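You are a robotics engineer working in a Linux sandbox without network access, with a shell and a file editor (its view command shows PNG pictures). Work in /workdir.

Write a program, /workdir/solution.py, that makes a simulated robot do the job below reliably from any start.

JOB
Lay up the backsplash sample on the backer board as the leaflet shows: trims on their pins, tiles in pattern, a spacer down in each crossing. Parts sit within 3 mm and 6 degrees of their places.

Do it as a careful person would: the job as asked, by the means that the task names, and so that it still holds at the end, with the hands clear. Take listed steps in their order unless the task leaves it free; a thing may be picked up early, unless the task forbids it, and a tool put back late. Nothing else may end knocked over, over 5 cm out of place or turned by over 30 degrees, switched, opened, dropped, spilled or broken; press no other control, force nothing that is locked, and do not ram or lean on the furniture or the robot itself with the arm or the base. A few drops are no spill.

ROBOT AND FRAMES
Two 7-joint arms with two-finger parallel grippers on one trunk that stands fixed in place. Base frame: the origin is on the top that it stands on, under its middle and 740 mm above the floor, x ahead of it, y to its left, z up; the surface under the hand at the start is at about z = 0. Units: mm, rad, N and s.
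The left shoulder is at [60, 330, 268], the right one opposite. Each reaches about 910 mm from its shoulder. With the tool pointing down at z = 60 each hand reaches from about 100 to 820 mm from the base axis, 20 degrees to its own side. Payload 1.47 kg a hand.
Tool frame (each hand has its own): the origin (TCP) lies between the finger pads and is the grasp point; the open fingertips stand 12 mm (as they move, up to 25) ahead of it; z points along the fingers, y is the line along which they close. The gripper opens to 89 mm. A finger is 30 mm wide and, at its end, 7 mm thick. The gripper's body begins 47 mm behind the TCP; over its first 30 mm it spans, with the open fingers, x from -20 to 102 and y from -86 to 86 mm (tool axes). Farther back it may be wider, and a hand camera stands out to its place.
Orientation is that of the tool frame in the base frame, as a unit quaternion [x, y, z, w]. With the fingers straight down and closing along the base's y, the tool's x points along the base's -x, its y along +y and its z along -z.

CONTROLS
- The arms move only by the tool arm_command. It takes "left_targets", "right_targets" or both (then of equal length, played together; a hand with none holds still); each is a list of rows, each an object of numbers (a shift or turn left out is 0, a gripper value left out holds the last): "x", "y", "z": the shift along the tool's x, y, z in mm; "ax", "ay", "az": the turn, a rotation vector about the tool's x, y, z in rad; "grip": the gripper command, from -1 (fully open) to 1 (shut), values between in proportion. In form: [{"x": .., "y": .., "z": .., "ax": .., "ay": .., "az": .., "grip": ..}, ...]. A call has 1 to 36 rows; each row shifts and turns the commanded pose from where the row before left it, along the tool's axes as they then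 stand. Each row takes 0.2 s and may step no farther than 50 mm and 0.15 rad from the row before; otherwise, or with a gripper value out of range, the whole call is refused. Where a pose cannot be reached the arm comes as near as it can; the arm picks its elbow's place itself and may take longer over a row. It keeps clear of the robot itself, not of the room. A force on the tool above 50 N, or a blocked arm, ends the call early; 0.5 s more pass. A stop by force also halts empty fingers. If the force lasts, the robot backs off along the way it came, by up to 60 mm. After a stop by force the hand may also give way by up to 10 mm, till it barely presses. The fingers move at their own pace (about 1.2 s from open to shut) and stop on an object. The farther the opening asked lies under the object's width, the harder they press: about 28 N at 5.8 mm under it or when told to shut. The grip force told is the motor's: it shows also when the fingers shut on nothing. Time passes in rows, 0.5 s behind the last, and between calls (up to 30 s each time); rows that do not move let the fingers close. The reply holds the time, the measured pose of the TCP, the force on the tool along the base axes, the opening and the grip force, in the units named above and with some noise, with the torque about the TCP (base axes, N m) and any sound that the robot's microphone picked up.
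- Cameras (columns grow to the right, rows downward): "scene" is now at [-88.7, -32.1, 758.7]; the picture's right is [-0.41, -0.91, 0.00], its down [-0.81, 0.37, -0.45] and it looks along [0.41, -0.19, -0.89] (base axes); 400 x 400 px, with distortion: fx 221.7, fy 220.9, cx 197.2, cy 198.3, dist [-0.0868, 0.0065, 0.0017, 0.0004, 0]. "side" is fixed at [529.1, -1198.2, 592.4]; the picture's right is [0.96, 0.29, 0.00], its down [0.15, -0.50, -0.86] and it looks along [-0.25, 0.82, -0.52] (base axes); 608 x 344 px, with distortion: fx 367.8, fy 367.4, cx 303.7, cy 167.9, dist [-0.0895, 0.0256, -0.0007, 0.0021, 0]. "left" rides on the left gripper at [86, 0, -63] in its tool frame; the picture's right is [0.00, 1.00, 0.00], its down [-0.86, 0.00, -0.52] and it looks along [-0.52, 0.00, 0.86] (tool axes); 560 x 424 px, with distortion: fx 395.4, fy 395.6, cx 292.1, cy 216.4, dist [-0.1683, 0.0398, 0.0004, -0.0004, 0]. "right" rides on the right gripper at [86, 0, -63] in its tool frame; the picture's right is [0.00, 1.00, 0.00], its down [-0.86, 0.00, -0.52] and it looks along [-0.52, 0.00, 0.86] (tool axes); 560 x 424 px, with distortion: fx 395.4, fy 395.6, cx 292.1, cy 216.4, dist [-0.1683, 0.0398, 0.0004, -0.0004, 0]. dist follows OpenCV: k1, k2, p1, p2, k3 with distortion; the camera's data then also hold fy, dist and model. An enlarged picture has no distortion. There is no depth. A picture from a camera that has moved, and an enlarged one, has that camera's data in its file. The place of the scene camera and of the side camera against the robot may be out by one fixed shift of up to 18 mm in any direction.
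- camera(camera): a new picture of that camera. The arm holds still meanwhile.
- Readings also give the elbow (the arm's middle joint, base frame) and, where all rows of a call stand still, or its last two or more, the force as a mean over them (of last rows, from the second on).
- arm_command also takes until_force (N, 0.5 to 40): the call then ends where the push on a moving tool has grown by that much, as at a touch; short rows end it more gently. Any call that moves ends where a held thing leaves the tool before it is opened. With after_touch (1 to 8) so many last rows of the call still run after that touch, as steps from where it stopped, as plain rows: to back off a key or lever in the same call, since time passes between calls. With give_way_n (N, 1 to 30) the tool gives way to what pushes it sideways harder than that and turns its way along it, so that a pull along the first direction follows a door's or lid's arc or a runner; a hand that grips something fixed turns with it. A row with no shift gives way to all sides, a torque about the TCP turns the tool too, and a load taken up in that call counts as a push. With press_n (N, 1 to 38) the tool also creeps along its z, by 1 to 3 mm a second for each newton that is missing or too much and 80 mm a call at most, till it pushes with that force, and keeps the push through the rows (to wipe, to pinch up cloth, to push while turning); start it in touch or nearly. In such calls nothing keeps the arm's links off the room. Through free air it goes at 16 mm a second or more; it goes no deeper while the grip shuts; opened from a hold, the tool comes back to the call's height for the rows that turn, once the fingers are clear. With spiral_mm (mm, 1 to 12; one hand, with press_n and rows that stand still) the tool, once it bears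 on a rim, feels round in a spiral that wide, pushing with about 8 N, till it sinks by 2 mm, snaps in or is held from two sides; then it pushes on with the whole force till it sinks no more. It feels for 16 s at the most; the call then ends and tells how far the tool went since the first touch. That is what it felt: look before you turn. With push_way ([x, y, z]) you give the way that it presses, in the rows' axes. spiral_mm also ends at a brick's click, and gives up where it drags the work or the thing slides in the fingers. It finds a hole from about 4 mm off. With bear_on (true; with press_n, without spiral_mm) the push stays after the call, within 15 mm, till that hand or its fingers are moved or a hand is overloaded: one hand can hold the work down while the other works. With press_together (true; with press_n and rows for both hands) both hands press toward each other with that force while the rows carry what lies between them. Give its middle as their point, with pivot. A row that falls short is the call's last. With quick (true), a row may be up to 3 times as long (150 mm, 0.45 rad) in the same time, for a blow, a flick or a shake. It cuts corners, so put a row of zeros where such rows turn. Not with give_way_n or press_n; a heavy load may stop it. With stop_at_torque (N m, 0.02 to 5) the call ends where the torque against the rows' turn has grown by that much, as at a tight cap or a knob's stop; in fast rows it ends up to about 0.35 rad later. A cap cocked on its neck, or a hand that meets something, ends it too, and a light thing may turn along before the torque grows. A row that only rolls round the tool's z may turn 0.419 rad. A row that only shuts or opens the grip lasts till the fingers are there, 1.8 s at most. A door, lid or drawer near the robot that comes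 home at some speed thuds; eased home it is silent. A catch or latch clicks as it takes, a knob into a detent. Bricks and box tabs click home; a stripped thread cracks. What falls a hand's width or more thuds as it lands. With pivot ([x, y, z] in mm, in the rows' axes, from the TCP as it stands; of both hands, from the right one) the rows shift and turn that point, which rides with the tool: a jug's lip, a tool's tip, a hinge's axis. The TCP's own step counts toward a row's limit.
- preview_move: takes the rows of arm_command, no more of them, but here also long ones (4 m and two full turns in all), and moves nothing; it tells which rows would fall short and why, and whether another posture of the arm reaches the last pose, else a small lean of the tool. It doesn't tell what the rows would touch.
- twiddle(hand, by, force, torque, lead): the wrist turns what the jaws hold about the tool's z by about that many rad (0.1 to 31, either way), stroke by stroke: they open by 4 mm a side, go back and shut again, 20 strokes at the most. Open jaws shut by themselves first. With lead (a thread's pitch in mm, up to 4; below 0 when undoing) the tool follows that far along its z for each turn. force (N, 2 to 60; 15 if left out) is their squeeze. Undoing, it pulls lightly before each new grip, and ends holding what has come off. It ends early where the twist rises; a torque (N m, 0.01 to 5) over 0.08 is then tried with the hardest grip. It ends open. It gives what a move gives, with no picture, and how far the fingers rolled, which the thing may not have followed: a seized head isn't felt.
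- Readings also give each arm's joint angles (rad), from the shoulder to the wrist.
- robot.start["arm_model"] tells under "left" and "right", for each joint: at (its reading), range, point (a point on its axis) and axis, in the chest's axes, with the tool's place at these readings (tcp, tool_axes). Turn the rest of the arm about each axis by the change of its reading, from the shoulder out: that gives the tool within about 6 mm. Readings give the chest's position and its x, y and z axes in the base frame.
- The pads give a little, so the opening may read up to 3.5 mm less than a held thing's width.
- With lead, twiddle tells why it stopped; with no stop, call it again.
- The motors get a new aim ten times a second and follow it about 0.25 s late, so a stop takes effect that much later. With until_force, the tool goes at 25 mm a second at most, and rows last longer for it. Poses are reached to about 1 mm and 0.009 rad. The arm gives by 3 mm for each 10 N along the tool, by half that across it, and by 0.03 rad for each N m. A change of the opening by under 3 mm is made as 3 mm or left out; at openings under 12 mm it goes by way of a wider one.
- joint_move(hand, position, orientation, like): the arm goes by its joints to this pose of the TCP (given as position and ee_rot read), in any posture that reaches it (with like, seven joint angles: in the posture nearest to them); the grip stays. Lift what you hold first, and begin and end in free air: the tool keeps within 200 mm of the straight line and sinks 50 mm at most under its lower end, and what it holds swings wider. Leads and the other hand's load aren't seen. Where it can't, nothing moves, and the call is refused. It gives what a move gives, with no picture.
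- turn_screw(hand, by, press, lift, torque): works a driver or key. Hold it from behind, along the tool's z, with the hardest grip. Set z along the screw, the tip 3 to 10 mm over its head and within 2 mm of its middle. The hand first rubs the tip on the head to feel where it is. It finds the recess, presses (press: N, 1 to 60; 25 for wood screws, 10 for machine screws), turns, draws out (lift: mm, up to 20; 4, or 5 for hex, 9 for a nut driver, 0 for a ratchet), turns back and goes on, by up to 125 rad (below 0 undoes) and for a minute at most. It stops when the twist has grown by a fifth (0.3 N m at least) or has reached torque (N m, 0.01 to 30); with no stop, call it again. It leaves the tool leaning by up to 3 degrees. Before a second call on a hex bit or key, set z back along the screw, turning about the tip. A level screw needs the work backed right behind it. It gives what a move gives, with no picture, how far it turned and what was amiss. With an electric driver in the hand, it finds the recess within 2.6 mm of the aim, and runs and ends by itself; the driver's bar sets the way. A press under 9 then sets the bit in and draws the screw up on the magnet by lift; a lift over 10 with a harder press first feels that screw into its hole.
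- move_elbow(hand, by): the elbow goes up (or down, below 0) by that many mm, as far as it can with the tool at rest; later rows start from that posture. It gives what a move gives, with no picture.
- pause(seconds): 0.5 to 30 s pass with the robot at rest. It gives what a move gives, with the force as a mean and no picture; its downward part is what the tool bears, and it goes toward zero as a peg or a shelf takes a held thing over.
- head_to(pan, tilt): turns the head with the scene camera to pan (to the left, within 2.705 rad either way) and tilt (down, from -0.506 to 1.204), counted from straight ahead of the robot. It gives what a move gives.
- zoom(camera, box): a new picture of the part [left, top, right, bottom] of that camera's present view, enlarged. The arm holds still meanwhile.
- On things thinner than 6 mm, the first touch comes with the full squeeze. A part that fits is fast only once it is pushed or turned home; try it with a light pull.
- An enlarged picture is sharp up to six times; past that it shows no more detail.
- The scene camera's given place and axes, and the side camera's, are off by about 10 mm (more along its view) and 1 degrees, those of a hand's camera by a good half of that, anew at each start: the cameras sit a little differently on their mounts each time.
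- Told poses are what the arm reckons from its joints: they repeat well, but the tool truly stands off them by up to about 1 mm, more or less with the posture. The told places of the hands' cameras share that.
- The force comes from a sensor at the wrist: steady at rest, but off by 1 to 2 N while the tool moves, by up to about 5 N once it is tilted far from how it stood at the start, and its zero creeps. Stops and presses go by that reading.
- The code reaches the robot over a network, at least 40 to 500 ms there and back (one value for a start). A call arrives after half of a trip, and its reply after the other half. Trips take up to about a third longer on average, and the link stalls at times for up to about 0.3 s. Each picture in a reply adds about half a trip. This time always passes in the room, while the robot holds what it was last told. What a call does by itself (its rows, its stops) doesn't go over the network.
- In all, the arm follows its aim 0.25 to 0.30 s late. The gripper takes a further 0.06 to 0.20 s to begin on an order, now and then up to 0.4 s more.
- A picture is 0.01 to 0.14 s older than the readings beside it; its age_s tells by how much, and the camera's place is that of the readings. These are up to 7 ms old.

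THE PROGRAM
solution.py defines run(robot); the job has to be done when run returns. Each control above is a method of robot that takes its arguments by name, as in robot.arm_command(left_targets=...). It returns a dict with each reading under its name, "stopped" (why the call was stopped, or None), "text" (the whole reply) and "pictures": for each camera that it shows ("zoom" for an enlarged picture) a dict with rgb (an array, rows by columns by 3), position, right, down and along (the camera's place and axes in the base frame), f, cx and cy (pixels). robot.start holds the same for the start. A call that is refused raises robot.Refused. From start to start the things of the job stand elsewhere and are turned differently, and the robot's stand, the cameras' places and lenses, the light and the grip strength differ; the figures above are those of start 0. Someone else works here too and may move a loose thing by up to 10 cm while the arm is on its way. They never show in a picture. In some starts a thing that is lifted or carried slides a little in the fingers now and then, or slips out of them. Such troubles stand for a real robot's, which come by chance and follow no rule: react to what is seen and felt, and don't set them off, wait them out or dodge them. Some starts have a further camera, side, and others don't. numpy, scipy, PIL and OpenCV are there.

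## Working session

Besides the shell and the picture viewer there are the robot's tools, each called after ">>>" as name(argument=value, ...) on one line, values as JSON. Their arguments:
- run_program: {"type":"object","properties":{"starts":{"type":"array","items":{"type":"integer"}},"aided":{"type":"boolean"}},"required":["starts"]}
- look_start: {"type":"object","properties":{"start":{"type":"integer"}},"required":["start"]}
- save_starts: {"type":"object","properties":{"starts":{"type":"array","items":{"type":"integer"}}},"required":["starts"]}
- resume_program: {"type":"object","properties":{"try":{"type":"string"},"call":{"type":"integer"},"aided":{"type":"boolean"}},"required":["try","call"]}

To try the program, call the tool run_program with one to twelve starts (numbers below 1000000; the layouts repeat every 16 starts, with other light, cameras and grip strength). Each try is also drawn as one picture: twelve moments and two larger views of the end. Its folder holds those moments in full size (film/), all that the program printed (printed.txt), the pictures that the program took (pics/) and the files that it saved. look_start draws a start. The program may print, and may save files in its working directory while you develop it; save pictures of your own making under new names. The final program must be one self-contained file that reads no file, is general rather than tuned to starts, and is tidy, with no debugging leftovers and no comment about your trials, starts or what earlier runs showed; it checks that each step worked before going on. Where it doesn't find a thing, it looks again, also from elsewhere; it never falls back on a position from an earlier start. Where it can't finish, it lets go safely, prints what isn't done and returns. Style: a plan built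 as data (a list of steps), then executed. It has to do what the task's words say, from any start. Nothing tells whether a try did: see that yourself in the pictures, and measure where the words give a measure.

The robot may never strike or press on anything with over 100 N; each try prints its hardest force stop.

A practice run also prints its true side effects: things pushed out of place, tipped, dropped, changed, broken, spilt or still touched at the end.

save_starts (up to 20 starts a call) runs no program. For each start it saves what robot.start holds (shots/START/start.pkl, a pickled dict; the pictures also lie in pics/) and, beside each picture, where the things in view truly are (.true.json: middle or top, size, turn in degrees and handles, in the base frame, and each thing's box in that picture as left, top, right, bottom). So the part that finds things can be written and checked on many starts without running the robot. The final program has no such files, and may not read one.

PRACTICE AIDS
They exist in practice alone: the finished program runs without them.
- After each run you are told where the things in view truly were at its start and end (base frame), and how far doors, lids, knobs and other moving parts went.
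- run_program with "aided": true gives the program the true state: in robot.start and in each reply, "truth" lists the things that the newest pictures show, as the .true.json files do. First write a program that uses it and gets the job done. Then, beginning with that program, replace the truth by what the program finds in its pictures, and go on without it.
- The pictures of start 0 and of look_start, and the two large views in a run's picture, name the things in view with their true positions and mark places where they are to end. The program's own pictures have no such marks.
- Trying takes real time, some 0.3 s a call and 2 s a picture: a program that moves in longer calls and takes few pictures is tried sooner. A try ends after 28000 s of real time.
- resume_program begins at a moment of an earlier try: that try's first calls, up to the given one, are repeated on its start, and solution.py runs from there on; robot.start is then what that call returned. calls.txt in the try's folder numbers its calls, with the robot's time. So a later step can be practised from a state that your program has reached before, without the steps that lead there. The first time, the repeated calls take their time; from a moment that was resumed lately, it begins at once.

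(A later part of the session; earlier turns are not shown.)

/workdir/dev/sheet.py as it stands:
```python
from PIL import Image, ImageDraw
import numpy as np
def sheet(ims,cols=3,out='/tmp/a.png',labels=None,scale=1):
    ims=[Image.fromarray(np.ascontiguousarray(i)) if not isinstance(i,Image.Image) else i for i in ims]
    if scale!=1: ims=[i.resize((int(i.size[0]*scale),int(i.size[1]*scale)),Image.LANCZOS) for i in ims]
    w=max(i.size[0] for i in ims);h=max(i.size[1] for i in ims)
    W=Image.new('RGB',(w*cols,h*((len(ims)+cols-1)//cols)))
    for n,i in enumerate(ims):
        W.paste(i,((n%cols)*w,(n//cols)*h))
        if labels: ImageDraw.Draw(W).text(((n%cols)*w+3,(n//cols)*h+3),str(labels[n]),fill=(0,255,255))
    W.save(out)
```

```bash
cd /workdir && cat src/p7_handler.py
```

```text
# ------------------------------------------------------------------------------- handling parts

HOVER_HEIGHT = 15.0         # a held part is lined up this far over its place
SLID = spread(5, 0.4, 2, 0.5, 0.005, 0.5)               # how a part may have shifted between the pads
SPACER_SLID = spread(3, 0.4, 0.02, 0.005, 0.005, 4)
TIPPED = spread(0, 0, 2, 0.5, 5, 0)
DRAG_LEANS = (0, -0.35, 0.35, 0.6, 0.75)


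class Handler(Bench):
    """Picks parts up, carries them, sets them down and slides them."""

    def __init__(self, robot):
        super().__init__(robot)
        self.held = None            # the route on which a part is in the fingers
        self.snags = []             # grasps on the way to which a finger met something unseen
        self.variety = 0.0          # grows with each setback, so that other routes get their turn
        self.chance = np.random.default_rng(0)

    def carry_routes(self, part, place=None, plain=False):
        """Ways to pick a part up and, if a place is given, to set it down there."""
        kind, flat, routes = part.kind, level(part.at), []
        grips = [(kind.shifts[0], kind.leans[0], 12)] if plain else itertools.product(kind.shifts, kind.leans, (12, 6))
        turns = [0] if place is None else np.arange(0, 2 * PI, kind.symmetry)
        tip_height = kind.tip_height + 2.5 * (tilt(part.at) > 0.02)
        for (shift, lean, room), side, turn in itertools.product(grips, range(kind.sides), turns):
            hold = (pose(yaw=2 * PI * side / kind.sides) @ pose(shift, 0, tip_height + 11 * abs(lean))
                    @ FINGERS_DOWN @ pitched(lean) @ pose(z=-fingertip(kind.width)))
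            if any(alike(part.at @ hold, snag, 12, 25) for snag in self.snags):
                continue
            stops = [at_height(flat @ hold, LOOK_HEIGHT + flat[2, 3]), part.at @ hold,
                     at_height(flat, CARRY_HEIGHT) @ hold]
            cost = abs(shift) / 10 + 40 * abs(lean) + (12 - room) / 3 + self.variety * self.chance.random()
            if place is not None:
                above = at_height(place @ pose(yaw=turn), CARRY_HEIGHT)
                end = place @ pose(yaw=turn) @ kind.righting
                stops += [above @ hold, raised(end, HOVER_HEIGHT) @ hold, end @ hold]
                cost += apart(flat, end) / 300 + abs(wrap(heading(above) - heading(flat))) / 3
                if not kind.is_spacer and (end @ hold)[:2, 0] @ (end - self.board)[:2, 3] > 50:
                    cost += 2.5         # from outside, the camera would see the trim in front of the tile's end
            routes.append(Route(stops, kind.width + room, cost, part=part, hold=hold, turn=turn))
        return routes

    def approach(self, parts, routes_for):
        """Bring a hand over one of the parts and look at it closely.  Gives the route on, or None."""
        route = self.enter([route for part in parts for route in routes_for(part)])
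        if route is None:
            return None
        for _ in range(4):
            arm, part, viewpoint = route.arm, route.part, route.arm.aim
            self.note(arm.picture(), part)
            route = self.enter(routes_for(part))
            if route is None:
                raise Setback(f"a {part.kind.name} lies otherwise than it seemed")
            if route.arm is arm and alike(arm.aim, viewpoint, 35, 50):
                return route
        raise Setback("no steady way to a part was found")

    def pick_up(self, route):
        arm, part, planned, drop = route.arm, route.part, route.part.at, 28
        arm.go(raised(route.stops[GRASP], drop))
        self.note(arm.picture(), part)
        if abs((part.at - planned)[2, 3]) < 7:          # from so near, its lean shows less well than before
            part.at = at_height(level(part.at), planned[2, 3]) @ inverse(level(planned)) @ planned
        grasp = part.at @ route.hold
        if not alike(grasp, route.stops[GRASP], 5, 20 if part.kind.is_spacer else 5):
            raise Setback(f"the {part.kind.name} has moved")
        if not alike(raised(grasp, drop), arm.aim, 1, 1):
            arm.go(raised(grasp, drop))
        if arm.feel_down(drop, 5) > 2.5:
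            self.snags += [grasp, grasp @ pose(yaw=PI)]
            raise Setback("a finger met something on its way down")
        arm.set_opening(part.kind.width - 7)
        if abs(arm.opening - part.kind.width + 0.5) > 3:
            arm.set_opening(route.opening)
            raise Setback(f"the fingers did not close on the {part.kind.name}")
        route.hold = inverse(part.at) @ at_height(grasp, arm.tool[2, 3])
        self.loose.remove(part)
        self.held = route

    def still_holds(self):
        return self.held is not None and self.held.arm.opening > self.held.part.kind.width - 4.5

    def check_hold(self):
        if not self.still_holds():
            raise Setback(f"the {self.held.part.kind.name} slipped out")

    def carry(self):
        route = self.held
        route.arm.go(*route.legs[LIFT], *route.legs[CARRY])
        route.arm.go(*route.legs[HOVER], until_force=10)
        self.check_hold()

    def in_hand(self, picture):
        """Where the held part is.  It counts as tipped between the pads only where that clearly shows."""
        route, kind = self.held, self.held.part.kind
        alike_behind = [solid.grown(2).as_backdrop() for solid in self.spacer_solids() if kind is SPACER]

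        def worth(fit):
            return fit.support * (fit.pinning > 6) - apart(fit.at, picture.tool @ inverse(route.hold)) / 300

        def best_fit(slides, pitches, spreads):
            guesses = [picture.tool @ pose(slide, 0, 15) @ pitched(pitch) @ pose(z=-15) @ inverse(route.hold)
                       for slide in slides for pitch in pitches]
            return max((picture.fit(kind.model, guess, spreads, 4, alike_behind, guess @ pose(yaw=heading(route.hold)))
                        for guess in guesses), key=worth)

        slid = SPACER_SLID if kind is SPACER else SLID
        fit = best_fit((0, -6, 6), (0,), slid)
        if worth(fit) < 0.75:
            tipped = best_fit(range(-32, 33, 8), (0, -0.12, 0.12, -0.25, 0.25), np.maximum(slid, TIPPED))
            fit = tipped if worth(tipped) > worth(fit) + 0.2 else fit
        if worth(fit) < 0.5:
            raise Setback(f"the {kind.name} is not seen between the fingers")
        route.hold = inverse(fit.at) @ picture.tool
        return fit.at

    def let_go(self, part):
        """Open the fingers and draw them off what they held, which is now that loose part."""
        arm = self.held.arm
        arm.set_opening(self.held.part.kind.width + RELEASE)
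        self.held = None
        self.loose.append(part)
        arm.go(arm.aim @ pose(z=-24))

    def put_down(self, part, tool):
        """Lower the held part onto whatever is under it, which is expected with the tool at that pose."""
        arm = self.held.arm
        arm.feel_down((arm.aim - tool)[2, 3] + 4, 3, slowly=9)
        self.let_go(part)

    def put_back(self):
        """Return the held part along its way to where it lay."""
        route, arm = self.held, self.held.arm
        way = [route.stops[LIFT], *route.legs[CARRY]]
        reached = np.argmin([apart(arm.aim, each) + 50 * norm(untwist(inverse(arm.aim) @ each)[3:]) for each in way])
        arm.follow([at_height(arm.aim, way[0][2, 3]), *way[reached::-1]])
        at = self.resting(route.part.kind, arm.tool @ inverse(route.hold), self.low_things())
        self.put_down(Part(route.part.kind, at), at @ route.hold)

    # Parts that cannot be taken straight to their place.

    def free_spots(self, part, near):
        """Poses where the part has room, the nearest first: on the bare table or, to right a trim, on the board."""
        places, solids = self.cells[self.off_worktop(self.cells) < -35], self.low_things(part) + self.screens()
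        if part.kind is FALLEN[TRIM]:
            places = np.vstack([places, apply(self.board, lattice((-60, 0, 60), (0, 30), (BOARD_TOP,)))])
        around = part.kind.footprint(22, 1)
        for place in places[np.argsort(norm(places - near))]:
            for turn in np.arange(0, part.kind.symmetry, PI / 4):
                spot = pose(*place, heading(self.board) + turn)
                has_ground = place[2] > 0 or self.is_table[part.kind.body.at(spot).distance(self.cells) < 32].all()
                if has_ground and all(solid.distance(apply(spot, around)).min() > 0 for solid in solids):
                    yield spot

    def move_aside(self, parts, onward=None):
        """Take one of the parts to a free spot, from which it can go on to a place if one is given."""
        for part in parts:
            if not self.possible(self.carry_routes(part)):
                continue
            near = (part.at + (part.at if onward is None else onward))[:3, 3] / 2
            for spot in itertools.islice(self.free_spots(part, near), 120):
                if onward is not None and not self.possible(self.carry_routes(Part(part.kind, spot), onward, True)):
                    continue
                route = self.approach([part], lambda each, spot=spot: self.carry_routes(each, spot))
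                if route is not None:
                    self.pick_up(route)
                    self.carry()
                    self.put_down(Part(part.kind.upright, spot), route.stops[SEAT])
                    return True
        return False

    def touches(self, part, alongs, leans):
        """Poses, in a part's frame and with their costs, in which shut fingers can press on it."""
        touches = []
        for along, lean, k in itertools.product(alongs, leans, range(24)):
            tip = pose(*apply(part.at, (along, 0, part.kind.height + 3)), heading(part.at) + k * PI / 12)
            tool = tip @ FINGERS_DOWN @ pitched(lean) @ pose(10 * np.sign(lean), 0, -fingertip(0))
            touches.append((inverse(part.at) @ tool, 8 * abs(lean) + abs(along) / 8 + (k % 6 > 0) / 2))
        return touches

    def drag_routes(self, part, shift, touches):
        """Ways to slide a part under the fingertips."""
        changes = (pose(z=60 if norm(shift) > 14 else 30), pose(), pose(*shift))
        return [Route([change @ part.at @ touch for change in changes], 0,
                      cost + self.variety * self.chance.random(), part=part) for touch, cost in touches]

    @staticmethod
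    def drag(route):
        """Slide the route's part from its second stop to its third."""
        arm, (above, start, end) = route.arm, route.stops
        shift = end @ inverse(start)
        arm.go(raised(start, 4))
        arm.feel_down(12, 3)
        arm.follow([shift @ arm.aim], step=5, press_n=4, push_way=(-arm.aim[2, :3]).tolist())
        route.part.at = shift @ route.part.at
        arm.aim = arm.tool
        arm.follow([at_height(arm.aim, above[2, 3])])
        arm.aim = arm.tool

    def slid(self, part, shift):
        """The part as it would lie after sliding that far, or None if it would run into something."""
        at, count, reach = part.at, int(norm(shift) / 8) + 1, norm(shift) + part.kind.body.half[0] + 20
        solids = [solid for solid in self.low_things(part) if solid.distance(at[:3, 3]) < reach]
        rim = part.kind.footprint(-1 if norm(shift) < 40 else 4, 2)

        def overlaps(frame):
            points = apply(frame, rim)
            return np.array([(solid.top(points) - points[:, 2]).clip(0).sum() for solid in solids])

        for _ in range(count):
            moved = pose(*shift / count) @ at
            if ((overlaps(moved) > overlaps(at) + 1).any()
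                    or any(solid.distance(apply(moved, rim)).min() == 0 for solid in self.screens())):
                return None
            at = self.resting(part.kind, moved, solids)
        return Part(part.kind, at)

    def useful_shifts(self, part, by):
        """Slides of about that length after which a part can be taken, then such as bring it nearer."""
        def remoteness(at):
            return apart(at, self.board) + max(min(arm.polar(at)[0] for arm in self.arms), 600)

        shifts = [apply(pose(yaw=heading(part.at) + k * PI / 8), (length, 0, 0))[:2]
                  for length in (16, 30, 45, 70, 100, 150) for k in range(16)]
        nearer = []
        for shift in sorted(shifts, key=lambda s: abs(norm(s) - by) + 0.6 * remoteness(pose(*s) @ part.at)):
            short_of_it = self.slid(part, shift) and self.slid(part, 0.75 * shift)
            if not short_of_it or tilt(short_of_it.at) > 0.02:
                continue
            if self.possible([replace(route, part=part) for route in self.carry_routes(short_of_it, plain=True)]):
                yield shift
            elif remoteness(short_of_it.at) < remoteness(part.at) - 45:
                nearer.append(shift)
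        yield from nearer

    def drag_clear(self, parts, by):
        """Slide one of the parts to where it is easier to take."""
        for part in parts:
            end = max(part.kind.body.half[0] - 15, 0)
            touches = [touch for touch in self.touches(part, {0, -end, end}, DRAG_LEANS)
                       if self.possible(self.drag_routes(part, (0, 0), [touch]))]
            for shift in self.useful_shifts(part, by) if touches else ():
                route = self.approach([part], lambda each, shift=shift: self.drag_routes(each, shift, touches))
                if route is not None:
                    self.drag(route)
                    part.at = self.resting(part.kind, part.at, self.low_things(part))
                    self.note(route.arm.picture(), part)
                    return True
        return False

    def crowding(self, parts):
        """The other loose parts that lie close to one of these."""
        return [other for other in self.loose if other not in parts
                and any(part.solid.distance(apply(other.at, other.kind.footprint(0, 5))).min() < 20 for part in parts)]

    def fetch(self, kind, place):
        """Pick up a part of the kind and bring it over the place, clearing the board of strays first."""
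        for attempt in range(8):
            strays = [part for part in self.loose if self.on_board(part)]
            parts = (strays or [part for part in self.loose if part.kind is kind]
                     or [part for part in self.loose if part.kind.upright is kind])
            in_the_way = len(strays) > 1 or any(part.kind is not kind for part in parts)
            route = None if in_the_way else self.approach(parts, lambda part: self.carry_routes(part, place))
            if route is not None:
                self.pick_up(route)
                self.carry()
                return
            if not (self.move_aside(parts, None if in_the_way else place)
                    or self.drag_clear(parts, min(25 + 20 * attempt, 70)) or self.move_aside(self.crowding(parts))):
                break
        self.loose = [part for part in self.loose if part not in parts]      # they have to be looked for afresh
        raise Setback(f"no {kind.name} can be brought to its place")
```

```bash
cd /workdir && cat src/p8_job.py; ls dev runs; cat dev/build.py; cat dev/hook*.py | head -150
```

```text
# -------------------------------------------------------------------------------------- the job

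ATTEMPTS = 10
ON_BOARD = spread(3, 3, 0.02, 0.01, 0.01, 3)
ALLOWED = 2.4               # the misfit at which a part no longer counts as laid
PECKS = ((0, 0), (0, 0), (1, 0), (-1, 0), (0, 1), (0, -1), (1, 1), (-1, -1), (1, -1), (-1, 1))


class Job(Handler):
    """Lays the parts on the board and checks them there."""

    def target(self, step):
        """Where the step's part is to be set down, in the board's frame."""
        if step.kind is not SPACER:
            return pose(y=step.lead) @ step.place
        corners = np.vstack([apply(at, lattice(*((-half, half) for half in laid.kind.body.half[:2]), (0,)))
                             for laid, at in self.laid.items() if laid.lead])
        nearest = np.sort(corners[np.argsort(norm(corners - step.place[:3, 3]))[:4]], axis=0)
        return pose(*nearest[1:3].mean(axis=0))         # the middle of what the four tiles leave open

    def line_up(self, place):
        """The tool pose that puts the held part at the place, from pictures that show part and board."""
        arm, kind = self.held.arm, self.held.part.kind
        for _ in range(3):
            picture = arm.picture()
            at = self.in_hand(picture)
            board = self.register(picture, [kind.body.at(at)])
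            seen = inverse(board) @ at
            seen = level(seen) if tilt(seen) < 0.035 else seen
            board = level(board)
            goal = board @ place @ pose(yaw=self.held.turn) @ inverse(seen) @ inverse(board) @ picture.tool
            if tilt(goal) > 0.36 or apart(goal, picture.tool) > 40:
                raise Setback(f"the {kind.name} has slid too far in the fingers")
            if alike(raised(goal, HOVER_HEIGHT), picture.tool, 3, 2):
                break
            arm.go(raised(goal, HOVER_HEIGHT))
        return goal

    def seat(self, step, place):
        """Lower the held part till it is down, starting afresh whenever it lands on something."""
        arm = self.held.arm
        inward = -2.5 * np.sign(step.x) * (step.lead > 0)        # keeps a tile off the trim beside it
        for x, y in PECKS:
            goal = self.line_up(place)
            start = pose(*self.board[:2, :2] @ (x + inward, y), HOVER_HEIGHT - 3) @ goal
            arm.go_exactly(start)
            short = arm.feel_down(HOVER_HEIGHT, 4 if step.lead else 7)
            self.check_hold()
            if short < 7:
                break
            arm.go(raised(arm.aim, 5), raised(goal, HOVER_HEIGHT))
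        else:
            raise Setback(f"the {step.kind.name} does not go down")
        if step.lead:
            arm.go_exactly(at_height(goal, arm.tool[2, 3] + 0.5))

    def fit_on_board(self, picture, kind, at, board, but=None):
        """Fit a part near a pose in the board's frame, minding what stands in front of it."""
        solids = [BATTEN.at(board), *(step.kind.body.at(board @ laid) for step, laid in self.laid.items() if step is not but),
                  *(part.solid for part in self.loose if apart(part.at, board @ at) > 10)]
        solids = [solid.grown(1.5) for solid in solids] + self.screens()
        fits = []
        for x, y in ((0, 0), (6, 0), (-6, 0), (0, 6), (0, -6)):
            fits.append(picture.fit(kind.model, board @ pose(x, y) @ at_height(at, BOARD_TOP), ON_BOARD, 4, solids))
            if fits[0].support > 0.85:
                break
        return max(fits, key=lambda fit: fit.merit - 4 * (fit is not fits[0]))

    def gauge(self, picture, part, pinning=0):
        """Measure a part that lies on the board.  Gives its pose in the board's frame, and that frame."""
        board = self.register(picture)
        fit = self.fit_on_board(picture, part.kind, inverse(self.board) @ part.at, board)
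        if fit.support < 0.55 or fit.pinning < pinning:
            raise Setback(f"the {part.kind.name} does not lie where it was put")
        at = at_height(level(inverse(board) @ fit.at), BOARD_TOP)
        part.at = self.board @ at
        return at, level(board)

    def close_view(self, step):
        """A picture from straight over a part's inner end, where its height does not distort the measure."""
        routes, half = [], step.kind.body.half[0] * (step.lead > 0)
        for end in (-np.sign(step.x),) if step.x else (-1, 1):
            for yaw, back, cost in ((PI * (end < 0), 68, 0), (PI / 2, 45, 2), (-PI / 2, 45, 2)):
                tool = self.board @ pose(step.x + half * end, step.y, 78, yaw) @ pose(-back) @ FINGERS_DOWN
                routes.append(Route([tool], self.active.opening, cost + self.variety * self.chance.random()))
        route = self.enter(routes)
        if route is None:
            raise Setback(f"there is no view of the {step.name}")
        return route.arm.picture()

    def push_home(self, step, part, at, board):
        """Close the joint by pushing the tile with the back of a finger, where there is room for that."""
        def tool(y, lift, opening, turn):
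            y += (step.kind.width + opening) / 2 + FINGER_THICKNESS
            z = BOARD_TOP + 3 + lift + fingertip(opening)
            return at_height(board @ pose(at[0, 3], y, 0, turn), z) @ FINGERS_DOWN

        route = self.enter([
            Route([tool(y, lift, opening, turn) for y, lift in ((at[1, 3] + 6, 20), (at[1, 3] + 6, 0), (step.y + 3, 0))],
                  opening, cost, part=part) for opening, cost in ((14, 0), (0, 1)) for turn in (0, PI)])
        if route is None:
            return
        arm = route.arm
        if arm.feel_down(20, 5) > 2:
            raise Setback("a finger met something on its way down")
        arm.follow([route.stops[2]], step=3, until_force=6)
        left = 2
        for _ in range(5):
            part.at = self.board @ pose(at[0, 3], step.y + left, BOARD_TOP)
            left = self.gauge(arm.picture(), part)[0][1, 3] - step.y
            if left < 0.5:
                break
            arm.follow([pose(*self.board[:2, 1] * -0.9 * left) @ arm.aim], step=2, until_force=6)
            left *= 0.2
        part.at = self.board @ pose(at[0, 3], step.y + left, BOARD_TOP)
        back = pose(*self.board[:2, 1] * 3) @ arm.aim
        arm.go(back, raised(back, 35))

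    def true_up(self, step, part):
        """Slide a tile under a fingertip till it measures right.  Gives its last measure."""
        for tolerance in (1.0, 1.1, 1.3, 1.6, 2.0, np.inf):
            at, _ = self.gauge(self.close_view(step), part, pinning=5)
            if self.misfit(step, at) < tolerance:
                return at
            askew = abs(wrap(heading(at))) > 0.02
            points = lattice((-36, 36) if askew else (0,), (0,), (0,))
            errors = apply(step.place, points) - apply(at, points)
            worst = norm(errors).argmax()
            touches = self.touches(part, points[worst, :1], DRAG_LEANS)
            route = self.enter(self.drag_routes(part, self.board[:2, :2] @ errors[worst, :2], touches))
            if route is None:
                return at
            self.drag(route)

    @staticmethod
    def misfit(step, at):
        """How far a part is off its place: the larger of its shift in mm and its turn in degrees."""
        turn = np.degrees(wrap(heading(at) - step.yaw, step.kind.symmetry))
        if step.kind is SPACER:         # the tiles hold it more closely than it can be measured
            return max(apart(at, step.place) / 1.6, abs(turn) / 2.5)
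        return max(apart(at, step.place), abs(turn))

    def is_set_down(self, step, part):
        """Whether the part lies flat on the board at the step's place, or square and straight in front of it."""
        at = inverse(self.board) @ part.at
        lead = np.clip(at[1, 3] - step.y, 0, 2 * step.lead)
        return (part.kind is step.kind and abs(at[2, 3] - BOARD_TOP) < 2 and tilt(at) < 0.02
                and self.misfit(step, pose(y=-lead) @ at) < (7 if step.lead else 3.5))

    def finish(self, step, part, picture):
        """Measure a part that is set down and bring a tile home; then it counts as laid."""
        part.at = turned_like(part.at, self.board @ step.place, step.kind.symmetry)
        at, board = self.gauge(picture, part)
        if step.lead and self.is_set_down(step, part) and not self.is_locked(step):
            if at[1, 3] - step.y > 5:
                self.push_home(step, part, at, board)
            at = self.true_up(step, part)
        if self.misfit(step, at) > ALLOWED:
            raise Setback(f"the {step.name} is off its place")
        self.loose.remove(part)
        self.laid[step] = at

    def lay(self, step):
        for part in self.loose:
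            if self.variety < 3 and self.is_set_down(step, part):
                self.finish(step, part, self.close_view(step))
                return
        place = self.target(step)
        self.fetch(step.kind, self.board @ place)
        self.seat(step, place)
        part = Part(step.kind, self.board @ place)
        self.let_go(part)
        self.finish(step, part, self.active.picture())

    def is_locked(self, step):
        """Whether a spacer holds the step's tile, and hides its end."""
        return step.lead and any(other.kind is SPACER and abs(other.x - step.x) < 60 and abs(other.y - step.y) < 35
                                 for other in self.laid)

    def doubtful_steps(self):
        """The steps whose parts look shifted in some picture of the whole board, and right in none."""
        self.viewpoints, doubted, cleared = [], set(), set()
        for picture in self.sweep(apply(self.board, [at[:3, 3] for at in self.laid.values()]), 170, most=4):
            board = self.register(picture)
            self.note(picture)
            for step, at in self.laid.items():
                fit = self.fit_on_board(picture, step.kind, at, board, but=step)
                shifted = self.misfit(step, inverse(board) @ fit.at) > max(2.2, self.misfit(step, at) + 0.7)
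                if fit.support < 0.4 or shifted and not self.is_locked(step):
                    doubted.update([step] * (fit.match.in_view > 30))
                elif fit.hits > 20 and (fit.pinning > 3 or self.is_locked(step)):
                    cleared.add(step)
        return [step for step in PLAN if step in doubted - cleared]

    def look_over(self):
        """Check what is laid and not covered.  A tile that has shifted is slid back."""
        try:
            steps = self.doubtful_steps()
        except Setback:
            self.refind_board()
            steps = self.doubtful_steps()
        for step in steps:
            part = Part(step.kind, self.board @ self.laid[step])
            over_it = apply(part.at, step.kind.footprint(0, step.kind.height + 3))
            if all(other.solid.distance(over_it).min() > 4 for other in self.loose):
                del self.laid[step]
                self.loose.append(part)
                self.finish(step, part, self.close_view(step))

    def empty_hand(self):
        """Let go of whatever is held, at a safe place, and lift the hand."""
        if self.still_holds():
            self.put_back()
        self.held = None
        if self.active is not None:
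            self.withdraw(self.active)

    def recover(self, step):
        """After a setback: free the hand, check the board and find the part for the step again."""
        near = self.active.tool[:3, 3]
        self.empty_hand()
        self.search([step.kind], near)
        if self.laid:
            self.look_over()

    def work(self):
        """Do the first open step of the plan till none is left, trying each again after setbacks."""
        setbacks, troubled = dict.fromkeys(PLAN, 0), False
        while self.open_steps():
            step = self.open_steps()[0]
            self.variety = setbacks[step] // 2 * 2.0
            try:
                if troubled:
                    self.recover(step)
                else:
                    self.lay(step)
                    if setbacks[step]:          # what fell may have moved or hidden other parts
                        self.search(KINDS)
                    if step.then_check:
                        self.look_over()
                    self.snags = []
                troubled = False
            except Setback:
                setbacks[step] += 1
                if setbacks[step] == ATTEMPTS:
                    raise
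                troubled = True

    def stand_clear(self):
        try:
            self.empty_hand()
        except Setback as setback:
            print(f"While letting go: {setback}.")
        if self.active is not None:
            self.park(self.active)


def run(robot):
    job = Job(robot)
    try:
        job.survey()
        job.work()
    except Setback as setback:
        print(f"Stopped: {setback}.")
    job.stand_clear()
    missing = [step.name for step in job.open_steps()]
    print("Not done: " + "; ".join(missing) if missing else "The sample is laid up.")
dev:
L
S
base.py
build.py
bundle0.py
cam.py
drops.py
ed.py
edge.py
elbow.py
fallen.py
first.py
hand_eval.py
holds.py
hook.py
job.py
kin0.py
links.py
links2.py
lost.py
note_eval.py
only_survey.py
place_stats.py
plan_test.py
probe.py
probe2.py
prop_data.py
sheet.py
show.py
sim.py
t1.py
t3.py
t_kin.py
trims.py
util.py
vis_eval.py

runs:
002_start0
003_start0
004_start0
005_start13
006_start0
007_start1
007_start2
007_start3
007_start6
008_start100
008_start101
008_start103
008_start104
008_start106
008_start107
009_start0
009_start100
009_start103
010_start0
010_start100
010_start103
011_start103
012_start200
012_start201
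012_start202
012_start203
012_start204
012_start205
012_start206
012_start207
013_start0
014_start0
015_start0
016_start208
016_start210
016_start211
016_start214
017_start209
017_start210
017_start212
017_start213
017_start214
017_start215
018_start10
019_start10
020_start209
020_start210
020_start212
020_start213
020_start221
020_start223
021_start0
021_start3
021_start6
022_start213
022_start224
022_start227
022_start230
022_start232
022_start234
022_start235
022_start236
023_start0
023_start10
023_start3
023_start6
024_start224
025_start224
026_start240
026_start241
026_start242
026_start244
026_start247
026_start248
026_start249
026_start251
027_start241
import glob,sys
src=''.join(open(f).read() for f in sorted(glob.glob('/workdir/src/p*.py')))
open('/workdir/main.py','w').write(src)
if len(sys.argv)>1 and sys.argv[1]=='final': open('/workdir/solution.py','w').write(src)
elif len(sys.argv)>1: open('/workdir/solution.py','w').write(src+''.join(open(f'/workdir/dev/{h}.py').read() for h in sys.argv[1:]))


# ---- development hooks (not part of the final program)
import pickle as _pickle, time as _time, traceback as _tb, functools as _ft
np.set_printoptions(precision=2, suppress=True, linewidth=220)
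_LOG = open('log.txt', 'w', buffering=1)
_S = dict(t=0, n=0, job=None, calls=0)
def _log(*a):
    print(f"[{_S['t']:6.1f} c{_S['calls']}]", *a, file=_LOG)
def _p(T):
    if T is None: return 'None'
    u = np.degrees(untwist(inverse(level(T)) @ T @ (FINGERS_DOWN if T[2, 2] < 0 else np.eye(4)))[3:5])
    return f"({T[0,3]:.1f},{T[1,3]:.1f},{T[2,3]:.1f} y{np.degrees(heading(T)):.1f}" + (f" tilt{u[0]:.1f},{u[1]:.1f})" if np.abs(u).max() > 0.45 else ")")
class _Robot:
    def __init__(s, r): s._r = r; s.start = r.start; s.Refused = r.Refused
    def __getattr__(s, name):
        f = getattr(s._r, name)
        def call(**kw):
            _S['calls'] += 1
            try: r = f(**kw)
            except s.Refused as e:
                _log('REFUSED', name, str(e)[:250]); raise
            _S['t'] = r.get('t', _S['t'])
            if name == 'preview_move':
                if 'fall short' in r['text']: _log('PREVIEW', r['text'][:400].replace('\n', ' '))
            elif name in ('camera', 'zoom'): _S['last'] = r
            else:
                h = kw.get('hand') or ('left' if 'left_targets' in kw else 'right')
                T = frame_of(r[h + '_position'], Rotation.from_quat(r[h + '_ee_rot']).as_matrix().T)
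                extra = {k: v for k, v in kw.items() if k in ('until_force', 'press_n', 'spiral_mm')}
                if name == 'joint_move': extra = 'dq %.2f' % np.abs(np.array(kw['like']) - r[h + '_joint angles']).max()
                snd = [l for l in r['text'].split('\n') if any(w in l.lower() for w in ('sound', 'thud', 'click', 'crack', 'heard'))]
                _log('   .', name[:5], h[0], len(kw.get(h + '_targets', [])), _p(T), 'w', r[h + '_width'], 'F', r[h + '_ft_force'], 'q', np.round(r[h + '_joint angles'], 2).tolist(), extra or '', ('STOP ' + str(r['stopped'])) if r['stopped'] else '', snd or '')
            return r
        return call
def _wrap(cls, name, show):
    f = getattr(cls, name)
    @_ft.wraps(f)
    def g(self, *a, **k):
        t = _time.process_time()
        r = f(self, *a, **k)
        try:
            m = show(self, r, *a, **k)
            if m is not None: _log(name, m, '[cpu %.2f]' % (_time.process_time() - t))
        except Exception as e: _log(name, 'logfail', repr(e))
        return r
    setattr(cls, name, g)
def _save_picture(arm, pic):
    _S['n'] += 1; pic.n = _S['n']; j = _S['job']
    shot = dict(_S['last']['pictures'][arm.side]); ok, png = cv2.imencode('.png', shot.pop('rgb'))
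    state = dict(n=pic.n, t=_S['t'], side=arm.side, shot=shot, png=png, tool=arm.tool, opening=arm.opening, mount=arm.mount, grey=arm.grey, armboard=arm.board, angles=arm.angles,
                 board=j.board, leaflet=j.leaflet, loose=[(p.kind.name, p.at, p.seen_from) for p in j.loose], laid={s.name: a for s, a in j.laid.items()}, truth=_S['last'].get('truth'), worktop=j.worktop and j.worktop.points)
    with open('pics.pkl', 'ab') as f: _pickle.dump(state, f)
    return f"#{pic.n} {arm.side}"
_wrap(Arm, 'picture', _save_picture)
_wrap(Bench, 'spot_board', lambda s, r, pic: f"#{pic.n} {_p(r[0])} {r[1]:.2f}")
_wrap(Bench, 'fit_board', lambda s, r, pic, guess, *a, **k: f"#{pic.n} hits {r.hits}/{r.match.in_view} pin{r.pinning} d {untwist(inverse(pic.tool) @ r.at @ inverse(guess) @ pic.tool) * (1, 1, 1, 57.3, 57.3, 57.3)}")
_wrap(Bench, 'calibrate', lambda s, r, arm, views: f"{arm.side} {untwist(arm.mount) * (1, 1, 1, 57.3, 57.3, 57.3)} board {_p(arm.board)} res {[round(float(np.median(np.abs(p.errors(m, arm.board)))), 2) for p, m in views]}")
_wrap(Bench, 'find_leaflet', lambda s, r, pics: _p(inverse(s.board) @ s.leaflet))
_wrap(Bench, 'note', lambda s, r, pic, w=None: (f'wanted {_p(w.at)} ' if w else '') + f"#{pic.n} " + ' '.join(f"{k.name[:5]}:{sum(p.kind is k for p in s.loose)}" for k in KINDS))
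_wrap(Bench, 'survey', lambda s, r: '\n' + '\n'.join(f"        {p.kind.name} {_p(p.at)} from {p.seen_from:.0f}" for p in s.loose))
_wrap(Mover, 'enter', lambda s, r, routes: f"{len(routes)} routes -> " + (f"{r.arm.side} cost {r.cost:.1f} " + ' '.join(_p(t) for t in r.stops) if r else 'NONE'))
_wrap(Mover, 'travel', lambda s, r, arm, q, goal: None if r else f"FAILED {arm.side} {_p(goal)} {q}")
_init = Bench.__init__
def _init2(self, robot):
    _S['job'] = self; _init(self, robot)
Bench.__init__ = _init2
_sb = Setback.__init__
def _sb2(self, *a):
    _sb(self, *a); _log('SETBACK', *a)
Setback.__init__ = _sb2
```

```bash
cd /workdir && cat dev/job.py dev/drops.py dev/util.py dev/L dev/S; sed -n 1,200p dev/sim.py | head -150
```

```text
def _truth(j, kindname=None, near=None):
    t = _S['last'].get('truth')
    if not t or near is None: return ''
    b = [x for x in t if x['name'] != 'backer board']
    if not b: return ''
    x = min(b, key=lambda x: norm(np.array(x['centre'][:2]) - near[:2, 3]))
    return f" TRUE {x['centre']} y{x['yaw']} t{x['tilt']}"
def _fit(f): return f"{f.hits}/{f.match.in_view} pin{f.pinning}"
_pf = Picture.fit
def _pf2(self, *a, **k):
    r = _pf(self, *a, **k); _S.setdefault('fits', []).append(r); _S['fits'] = _S['fits'][-50:]; return r
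Picture.fit = _pf2
def _best(at): return next((_fit(f) for f in _S['fits'][::-1] if f.at is at), _fit(_S['fits'][-1]))
_wrap(Handler, 'in_hand', lambda s, r, pic: f"#{pic.n} hold {_p(s.held.hold)} {_best(r)}")
_wrap(Handler, 'pick_up', lambda s, r, route: f"{route.part.kind.name} {_p(route.part.at)} hold {_p(route.hold)} w {route.arm.opening}" + _truth(s, near=route.part.at))
_wrap(Job, 'line_up', lambda s, r, place: f"goal {_p(r)} from {_p(s.held.arm.tool)}")
_wrap(Arm, 'feel_down', lambda s, r, by, force, **k: f"by {by:.1f} short {r:.1f}")
_wrap(Job, 'gauge', lambda s, r, pic, part, **k: f"#{pic.n} {part.kind.name} {_p(r[0])} {_fit(_S['fits'][-1])}" + _truth(s, near=part.at))
_wrap(Handler, 'move_aside', lambda s, r, *a: f"-> {r}")
_drag = Handler.drag
def _drag2(route):
    _log('drag', route.part.kind.name, (route.stops[2] - route.stops[1])[:2, 3] @ _S['job'].board[:2, :2], _p(route.stops[1])); _drag(route)
Handler.drag = staticmethod(_drag2)
_wrap(Handler, 'drag_clear', lambda s, r, *a: f"-> {r}")
_wrap(Job, 'lay', lambda s, r, step: f"===== {step.name}: {_p(s.laid[step])} misfit {s.misfit(step, s.laid[step]):.2f}")
_wrap(Job, 'doubtful_steps', lambda s, r: f"DOUBT {[x.name for x in r]}")
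_wrap(Bench, 'refind_board', lambda s, r: f"REFOUND {_p(s.board)}")
_wrap(Job, 'finish', lambda s, r, step, *a: f"----- {step.name}")
_wrap(Bench, 'measure', lambda s, r, pic, kind, guess, known: f"ODD #{pic.n} {r.kind.name} {_p(r.at)}" if r and (r.kind.fallen_from or tilt(r.at) > 0.02 or r.at[2, 3] > 1 and not known) else None)
_run = run
def run(robot):
    try: _run(_Robot(robot))
    except Exception: _log(_tb.format_exc()); print(_tb.format_exc()[-600:])
    print(_S['t'], _S['n'], 'cpu %.0f' % _time.process_time(), 'setbacks', open('log.txt').read().count('SETBACK'))


_carry = Handler.carry
def _carry2(self):
    rng = _S.setdefault('rng', np.random.default_rng(int(abs(self.board[0, 3]) * 1000)))
    route = self.held
    if rng.random() < (0.2 if route.part.kind.is_spacer else 0.33) and not route.part.kind.fallen_from:
        path = [*route.legs[LIFT], *route.legs[CARRY], *route.legs[HOVER]]
        k = min(int(len(path) * rng.random() ** 0.4 * 1.08), len(path) - 1)
        route.arm.go(*path[:k + 1]); _log('INJECT drop', route.part.kind.name, _p(inverse(self.board) @ route.arm.tool))
        route.arm.set_opening(route.part.kind.width + 10); route.arm.set_opening(route.part.kind.width - 7)
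        self.check_hold()
        raise Setback('dropped, but still held')
    _carry(self)
Handler.carry = _carry2
import sys,pickle,time,json,glob; sys.path[:0]=['/workdir','/workdir/dev']
from main import *
import main
from sheet import sheet
np.set_printoptions(precision=2,suppress=True,linewidth=220)
def P(T):
    if T is None: return 'None'
    return f"({T[0,3]:.1f},{T[1,3]:.1f},{T[2,3]:.1f} y{np.degrees(heading(T)):.1f})"
class FakeRobot:
    def __init__(s,n): s.start=pickle.load(open(f'/workdir/shots/{n}/start.pkl','rb'))
def draw(pic,items,scale=1.0,base=None):
    im=cv2.resize(pic.rgb,None,fx=scale,fy=scale,interpolation=cv2.INTER_CUBIC) if base is None else base
    for it,col in items:
        if isinstance(it,Solid):
            sk=outline(it,(0,0,0),2); f=np.einsum('nfk,nk->nf',sk[:,2:4],pic.eye-sk[:,0])>0
            px=pic.pixels(sk[f[:,0]!=f[:,1],0])
        elif isinstance(it,Fit):
            for p in it.match.pixels: cv2.circle(im,tuple(np.rint(((p+.5)*scale-.5)*4).astype(int)),3,(255,255,0),-1,cv2.LINE_AA,2)
            px=pic.pixels(apply(it.at,it.match.points))
        else: px=pic.pixels(it)
        for p in px: cv2.circle(im,tuple(np.rint(((p+.5)*scale-.5)*4).astype(int)),3,col,-1,cv2.LINE_AA,2)
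    return im
def load(run):
    d=glob.glob(f'/workdir/runs/{run}*')[0] if not run.startswith('/') else run
    out=[]
    with open(d+'/pics.pkl','rb') as f:
        while True:
            try: out.append(pickle.load(f))
            except (EOFError,pickle.UnpicklingError): break
    return out
def restore(s,cls=None,calib=None):
    b=(cls or getattr(main,'Job',Bench))(FakeRobot(0))
    arm=b.arms[s['side']=='right']
    c=calib or s
    arm.tool,arm.opening,arm.mount,arm.grey,arm.board=s['tool'],s['opening'],c['mount'],c['grey'],c['armboard']
    arm.aim=arm.tool; arm.angles=s['angles']
    b.board,b.leaflet=c['board'],c['leaflet']
    if b.leaflet is not None: b.tall+=[CARD.at(b.leaflet),CARD_FOOT.at(b.leaflet)]
    if b.board is not None:
        b.cells=apply(b.board,lattice(np.arange(-600,601,40),np.arange(-440,441,40),(0,))); b.is_table=np.zeros(len(b.cells),bool)
    K={k.name:k for k in (*KINDS,*FALLEN.values())}; S={t.name:t for t in PLAN}
    S.update({f'row {t.name[-1]}, {t.name[:-9]}':t for t in PLAN})
    b.loose=[Part(K[n],at,d) for n,at,d in s['loose']]; b.laid={S[n]:at for n,at in s['laid'].items()}
    if s.get('worktop') is not None: b.add_to_worktop(s['worktop'])
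    elif b.leaflet is not None:
        b.add_to_worktop(b.board_points(b.board))
        for p in b.loose: b.add_to_worktop(apply(p.at,p.kind.footprint(0)))
    b.active=arm; b.is_surveyed=bool(b.laid) or s["n"]>19
    pic=Picture(dict(s['shot'],rgb=cv2.imdecode(s['png'],1)),arm); pic.n=s['n']
    return b,pic
#!/bin/bash
# usage: L run [from-time] [to-time] ; hides plain calls unless V=1
f=$(ls -d /workdir/runs/$1*|head -1)/log.txt
awk -v a=${2:-0} -v b=${3:-99999} '{t=substr($0,2,6)+0; if($0~/^\[/) on=(t>=a&&t<=b); if(on) print}' $f | { if [ -z "$V" ]; then grep -v '^\[[^]]*\]    \. ' ; else cat; fi; } | sed -e 's/ \[cpu 0\.[0-9]*\]//' -e 's/ q \[[^]]*\]//' -e 's/  */ /g' | cut -c1-${W:-170}
#!/bin/bash
# S from to : run sim on two cores
m=$(( ($1+$2)/2 )); cd /workdir
(timeout ${T:-560} python3 dev/sim.py $1 $m > /tmp/s0.txt 2>&1 & timeout ${T:-560} python3 dev/sim.py $m $2 > /tmp/s1.txt 2>&1; wait); cat /tmp/s0.txt /tmp/s1.txt
"""Kinematic dry runs of fetch with perfect perception. usage: sim.py seed count [V]"""
import sys,os; sys.path.insert(0,'/workdir/dev')
from util import *
LOG=[]
def fake_swing(self,angles,goal):
    self.angles=np.array(angles); self.aim=self.tool=goal; return True
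def fake_follow(self,stops,step=42.0,opening=None,**k):
    path=[self.aim]
    for s in stops: path+=between(path[-1],s,30,0.14)
    q=self.track(path[1:],self.angles)
    if opening is not None: self.opening=opening
    if q is None: LOG.append('follow-fail '+P(stops[-1])); return False
    self.angles=q[-1]; self.aim=self.tool=stops[-1]; return True
def fake_go(self,*stops,**k):
    if not fake_follow(self,stops,**k): raise Setback('go')
Arm.go=fake_go; Arm.swing=fake_swing; Arm.follow=fake_follow; Arm.reaches=lambda s,l:True; Arm.picture=lambda s:None
def so(s,o): s.opening=o
Arm.set_opening=so
def fd(s,by,force,slowly=3):
    s.follow([raised(s.aim,-min(by,{12:7}.get(by,by)))]); return 0
Arm.feel_down=fd
class Sim(Job):
    def note(s,pic,wanted=None):
        if wanted is not None:
            j=s.rng.normal(size=3)*(0.7,0.7,0.005)*s.jitter; wanted.at=pose(j[0],j[1])@wanted.at@pose(yaw=j[2])
    def pick_up(s,route):
        route.arm.go(route.stops[GRASP]); route.arm.opening=route.part.kind.width; s.loose.remove(route.part); s.held=route
        LOG.append(f"pick {route.arm.side[0]}{'F' if abs(route.arm.angles[4])>1.2 else ''} {P(route.stops[GRASP])}")
    def put_down(s,part,tool):
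        s.held.arm.go(tool); s.let_go(part); LOG.append(f'down {P(part.at)}')
    def recover(s,step): s.empty_hand()
_d=Handler.drag
def drag(route):
    _d(route); LOG.append(f"drag {route.arm.side[0]} lean {np.degrees(tilt(route.stops[1])):.0f} to {P(route.part.at)}")
Handler.drag=staticmethod(drag)
_t=Mover.travel
def travel(s,arm,q,goal):
    r=_t(s,arm,q,goal)
    if not r: LOG.append(f'travel-fail {P(arm.aim)}->{P(goal)}')
    return r
Mover.travel=travel
def states():
    f='/tmp/states.pkl'
    if not os.path.exists(f):
        out={}
        for d in sorted(glob.glob('/workdir/runs/*/pics.pkl')):
            run=d.split('/')[-2]; S=[s for s in load(run) if not s['laid']]
            S=[s for s in S if len(s['loose'])==20]
            if S: out[int(run.split('start')[1])%16]=S[-1]
        pickle.dump(out,open(f,'wb'))
    return pickle.load(open(f,'rb'))
def setup(st,rng):
    b,pic=restore(st,Sim); b.rng=rng; b.jitter=1
    for arm in b.arms:
        be=np.sign(arm.base[1])*np.radians(95); arm.rest=arm.angles=arm.posture(arm.polar_pose(400,be,400,be),0.0); arm.aim=arm.tool=arm.tool_at(arm.rest); arm.opening=60
    b.active=None; b.is_table[:]=(b.cells[:,0]>-60)&(b.off_worktop(b.cells)<0)
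    return b
def hard(b,at):
    rs=[a.polar(at)[0] for a in b.arms]
    return min(rs)<215 or min(rs)>700 or HEAD_POST[0].distance(at[:3,3])<120 or b.screens()[-1].distance(at[:3,3])<70
def case(seed):
    rng=np.random.default_rng(seed); ST=states(); lay=list(ST)[rng.integers(len(ST))]; b=setup(ST[lay],rng)
    for _ in range(500):
        part=b.loose[rng.integers(20)]; a=rng.uniform(0,2*PI); d=rng.uniform(0,100)
        at=pose(d*np.cos(a),d*np.sin(a))@part.at@pose(yaw=rng.uniform(-.6,.6))
        if seed>=10000: at=pose(rng.uniform(-20,200),rng.uniform(-520,520),0,rng.uniform(0,2*PI))
        pts=apply(at,part.kind.footprint(4,1))
        if (hard(b,at) or rng.random()<0.02) and pts[:,0].min()>-75 and min(s.distance(pts).min() for s in b.low_things(part)+[*HEAD_POST,b.screens()[-1]])>0 and min(norm(pts[:,:2]-x.base).min() for x in b.arms)>66: break
    part.at=at; b.add_to_worktop(apply(at,part.kind.footprint(0)))
    steps=[s for s in PLAN if s.kind is part.kind]; step=steps[-1]
    for s in PLAN[:PLAN.index(step)]:
        b.loose.remove([p for p in b.loose if p.kind is s.kind and p is not part][0]); b.laid[s]=s.place
    return lay,b,part,step
def attempt(seed):
    lay,b,part,step=case(seed); LOG.clear(); t=time.process_time(); head=f"{seed} L{lay} {part.kind.name} {P(part.at)} r{min(a.polar(part.at)[0] for a in b.arms):.0f}"; ok=False
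    for k in range(4):
        b.variety=k//2*2.0
        try: b.fetch(step.kind,b.board@b.target(step)); ok=True; break
        except Setback as e:
            LOG.append('SETBACK '+str(e)); b.empty_hand()
            if not any(p.kind is step.kind for p in b.loose): b.loose.append(part)
    if ok: b.held=None; ok=b.park(b.active) or LOG.append('NOPARK')
    return ok,head,time.process_time()-t
if __name__=='__main__':
    seeds=range(int(sys.argv[1]),int(sys.argv[2])) if len(sys.argv)==3 and ',' not in sys.argv[1] else [int(x) for x in sys.argv[1].split(',') if x]
    bad=[]; T=[]
    for seed in seeds:
        ok,head,t=attempt(seed); T.append(t)
        if not ok: bad.append(seed)
        if not ok or t>8 or os.environ.get('V') or any('SETB' in l or 'fail' in l for l in LOG): print('ok ' if ok else 'BAD',head,f'{t:.0f}s',' | '.join(LOG)[:int(os.environ.get('W',260))],flush=True)
    print('bad',len(bad),'of',len(T),','.join(map(str,bad)),'mean cpu %.1f'%np.mean(T))
```

```bash
cd /workdir && grep -a "drag \|true_up\|gauge" runs/026_start240/log.txt | cut -c1-220 | head -60
```

```text
[ 190.5 c121] gauge #29 trim (-169.7,2.9,12.0 y90.1) 143/143 pin31 [cpu 0.04]
[ 255.1 c165] gauge #38 trim (168.6,2.7,12.0 y89.9) 165/186 pin55 [cpu 0.03]
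[ 284.0 c188] gauge #43 white tile (-108.6,-54.6,12.0 y0.1) 105/107 pin35 [cpu 0.04]
[ 289.9 c193] gauge #44 white tile (-108.6,-66.8,12.0 y0.2) 62/64 pin17 [cpu 0.04]
[ 291.3 c195] gauge #45 white tile (-108.5,-69.1,12.0 y0.2) 63/63 pin17 [cpu 0.03]
[ 292.5 c197] gauge #46 white tile (-108.6,-69.8,12.0 y0.1) 63/63 pin17 [cpu 0.03]
[ 295.0 c200] gauge #47 white tile (-109.1,-69.6,12.0 y0.0) 74/80 pin17 [cpu 0.04]
[ 322.6 c221] gauge #51 white tile (107.9,-55.2,12.0 y0.1) 104/106 pin34 [cpu 0.04]
[ 328.2 c226] gauge #52 white tile (107.5,-67.4,12.0 y0.1) 61/63 pin17 [cpu 0.03]
[ 329.7 c228] gauge #53 white tile (107.5,-69.0,12.0 y0.2) 62/62 pin17 [cpu 0.03]
[ 330.9 c230] gauge #54 white tile (107.4,-69.8,12.0 y0.3) 51/53 pin17 [cpu 0.03]
[ 333.7 c233] gauge #55 white tile (108.5,-69.8,12.0 y0.5) 63/64 pin17 [cpu 0.04]
[ 369.3 c256] gauge #59 green tile (0.3,-54.9,12.0 y0.1) 105/107 pin35 [cpu 0.03]
[ 375.2 c261] gauge #60 green tile (0.5,-64.9,12.0 y-0.0) 59/66 pin17 [cpu 0.03]
[ 376.8 c263] gauge #61 green tile (0.7,-69.5,12.0 y0.1) 64/64 pin17 [cpu 0.03]
[ 380.9 c266] gauge #62 green tile (0.9,-69.2,12.0 y0.4) 57/60 pin25 [cpu 0.04]
[ 382.6 c268] drag green tile [-0.89 -0.7 ] (231.2,-274.4,50.5 y179.6 tilt-0.0,-20.1)
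[ 388.6 c274] gauge #63 green tile (1.2,-69.1,12.0 y0.4) 57/59 pin24 [cpu 0.04]
[ 390.4 c276] drag green tile [-1.16 -0.77] (231.3,-274.6,50.5 y179.6 tilt-0.0,-20.1)
[ 397.7 c282] gauge #64 green tile (1.7,-69.0,12.0 y0.3) 58/59 pin24 [cpu 0.04]
[ 399.6 c284] drag green tile [-1.68 -0.89] (231.4,-275.1,50.5 y179.5 tilt0.0,-20.1)
[ 405.7 c290] gauge #65 green tile (1.9,-68.9,12.0 y0.3) 58/59 pin24 [cpu 0.04]
[ 407.4 c292] drag green tile [-1.88 -1.05] (231.6,-275.4,50.5 y179.5 tilt-0.0,-20.1)
[ 414.8 c298] gauge #66 green tile (2.0,-69.0,12.0 y0.3) 58/58 pin23 [cpu 0.04]
[ 416.5 c300] drag green tile [-1.96 -0.94] (231.5,-275.4,50.5 y179.5 tilt0.0,-20.1)
[ 423.2 c306] gauge #67 green tile (2.0,-69.0,12.0 y0.3) 56/58 pin23 [cpu 0.04]
```

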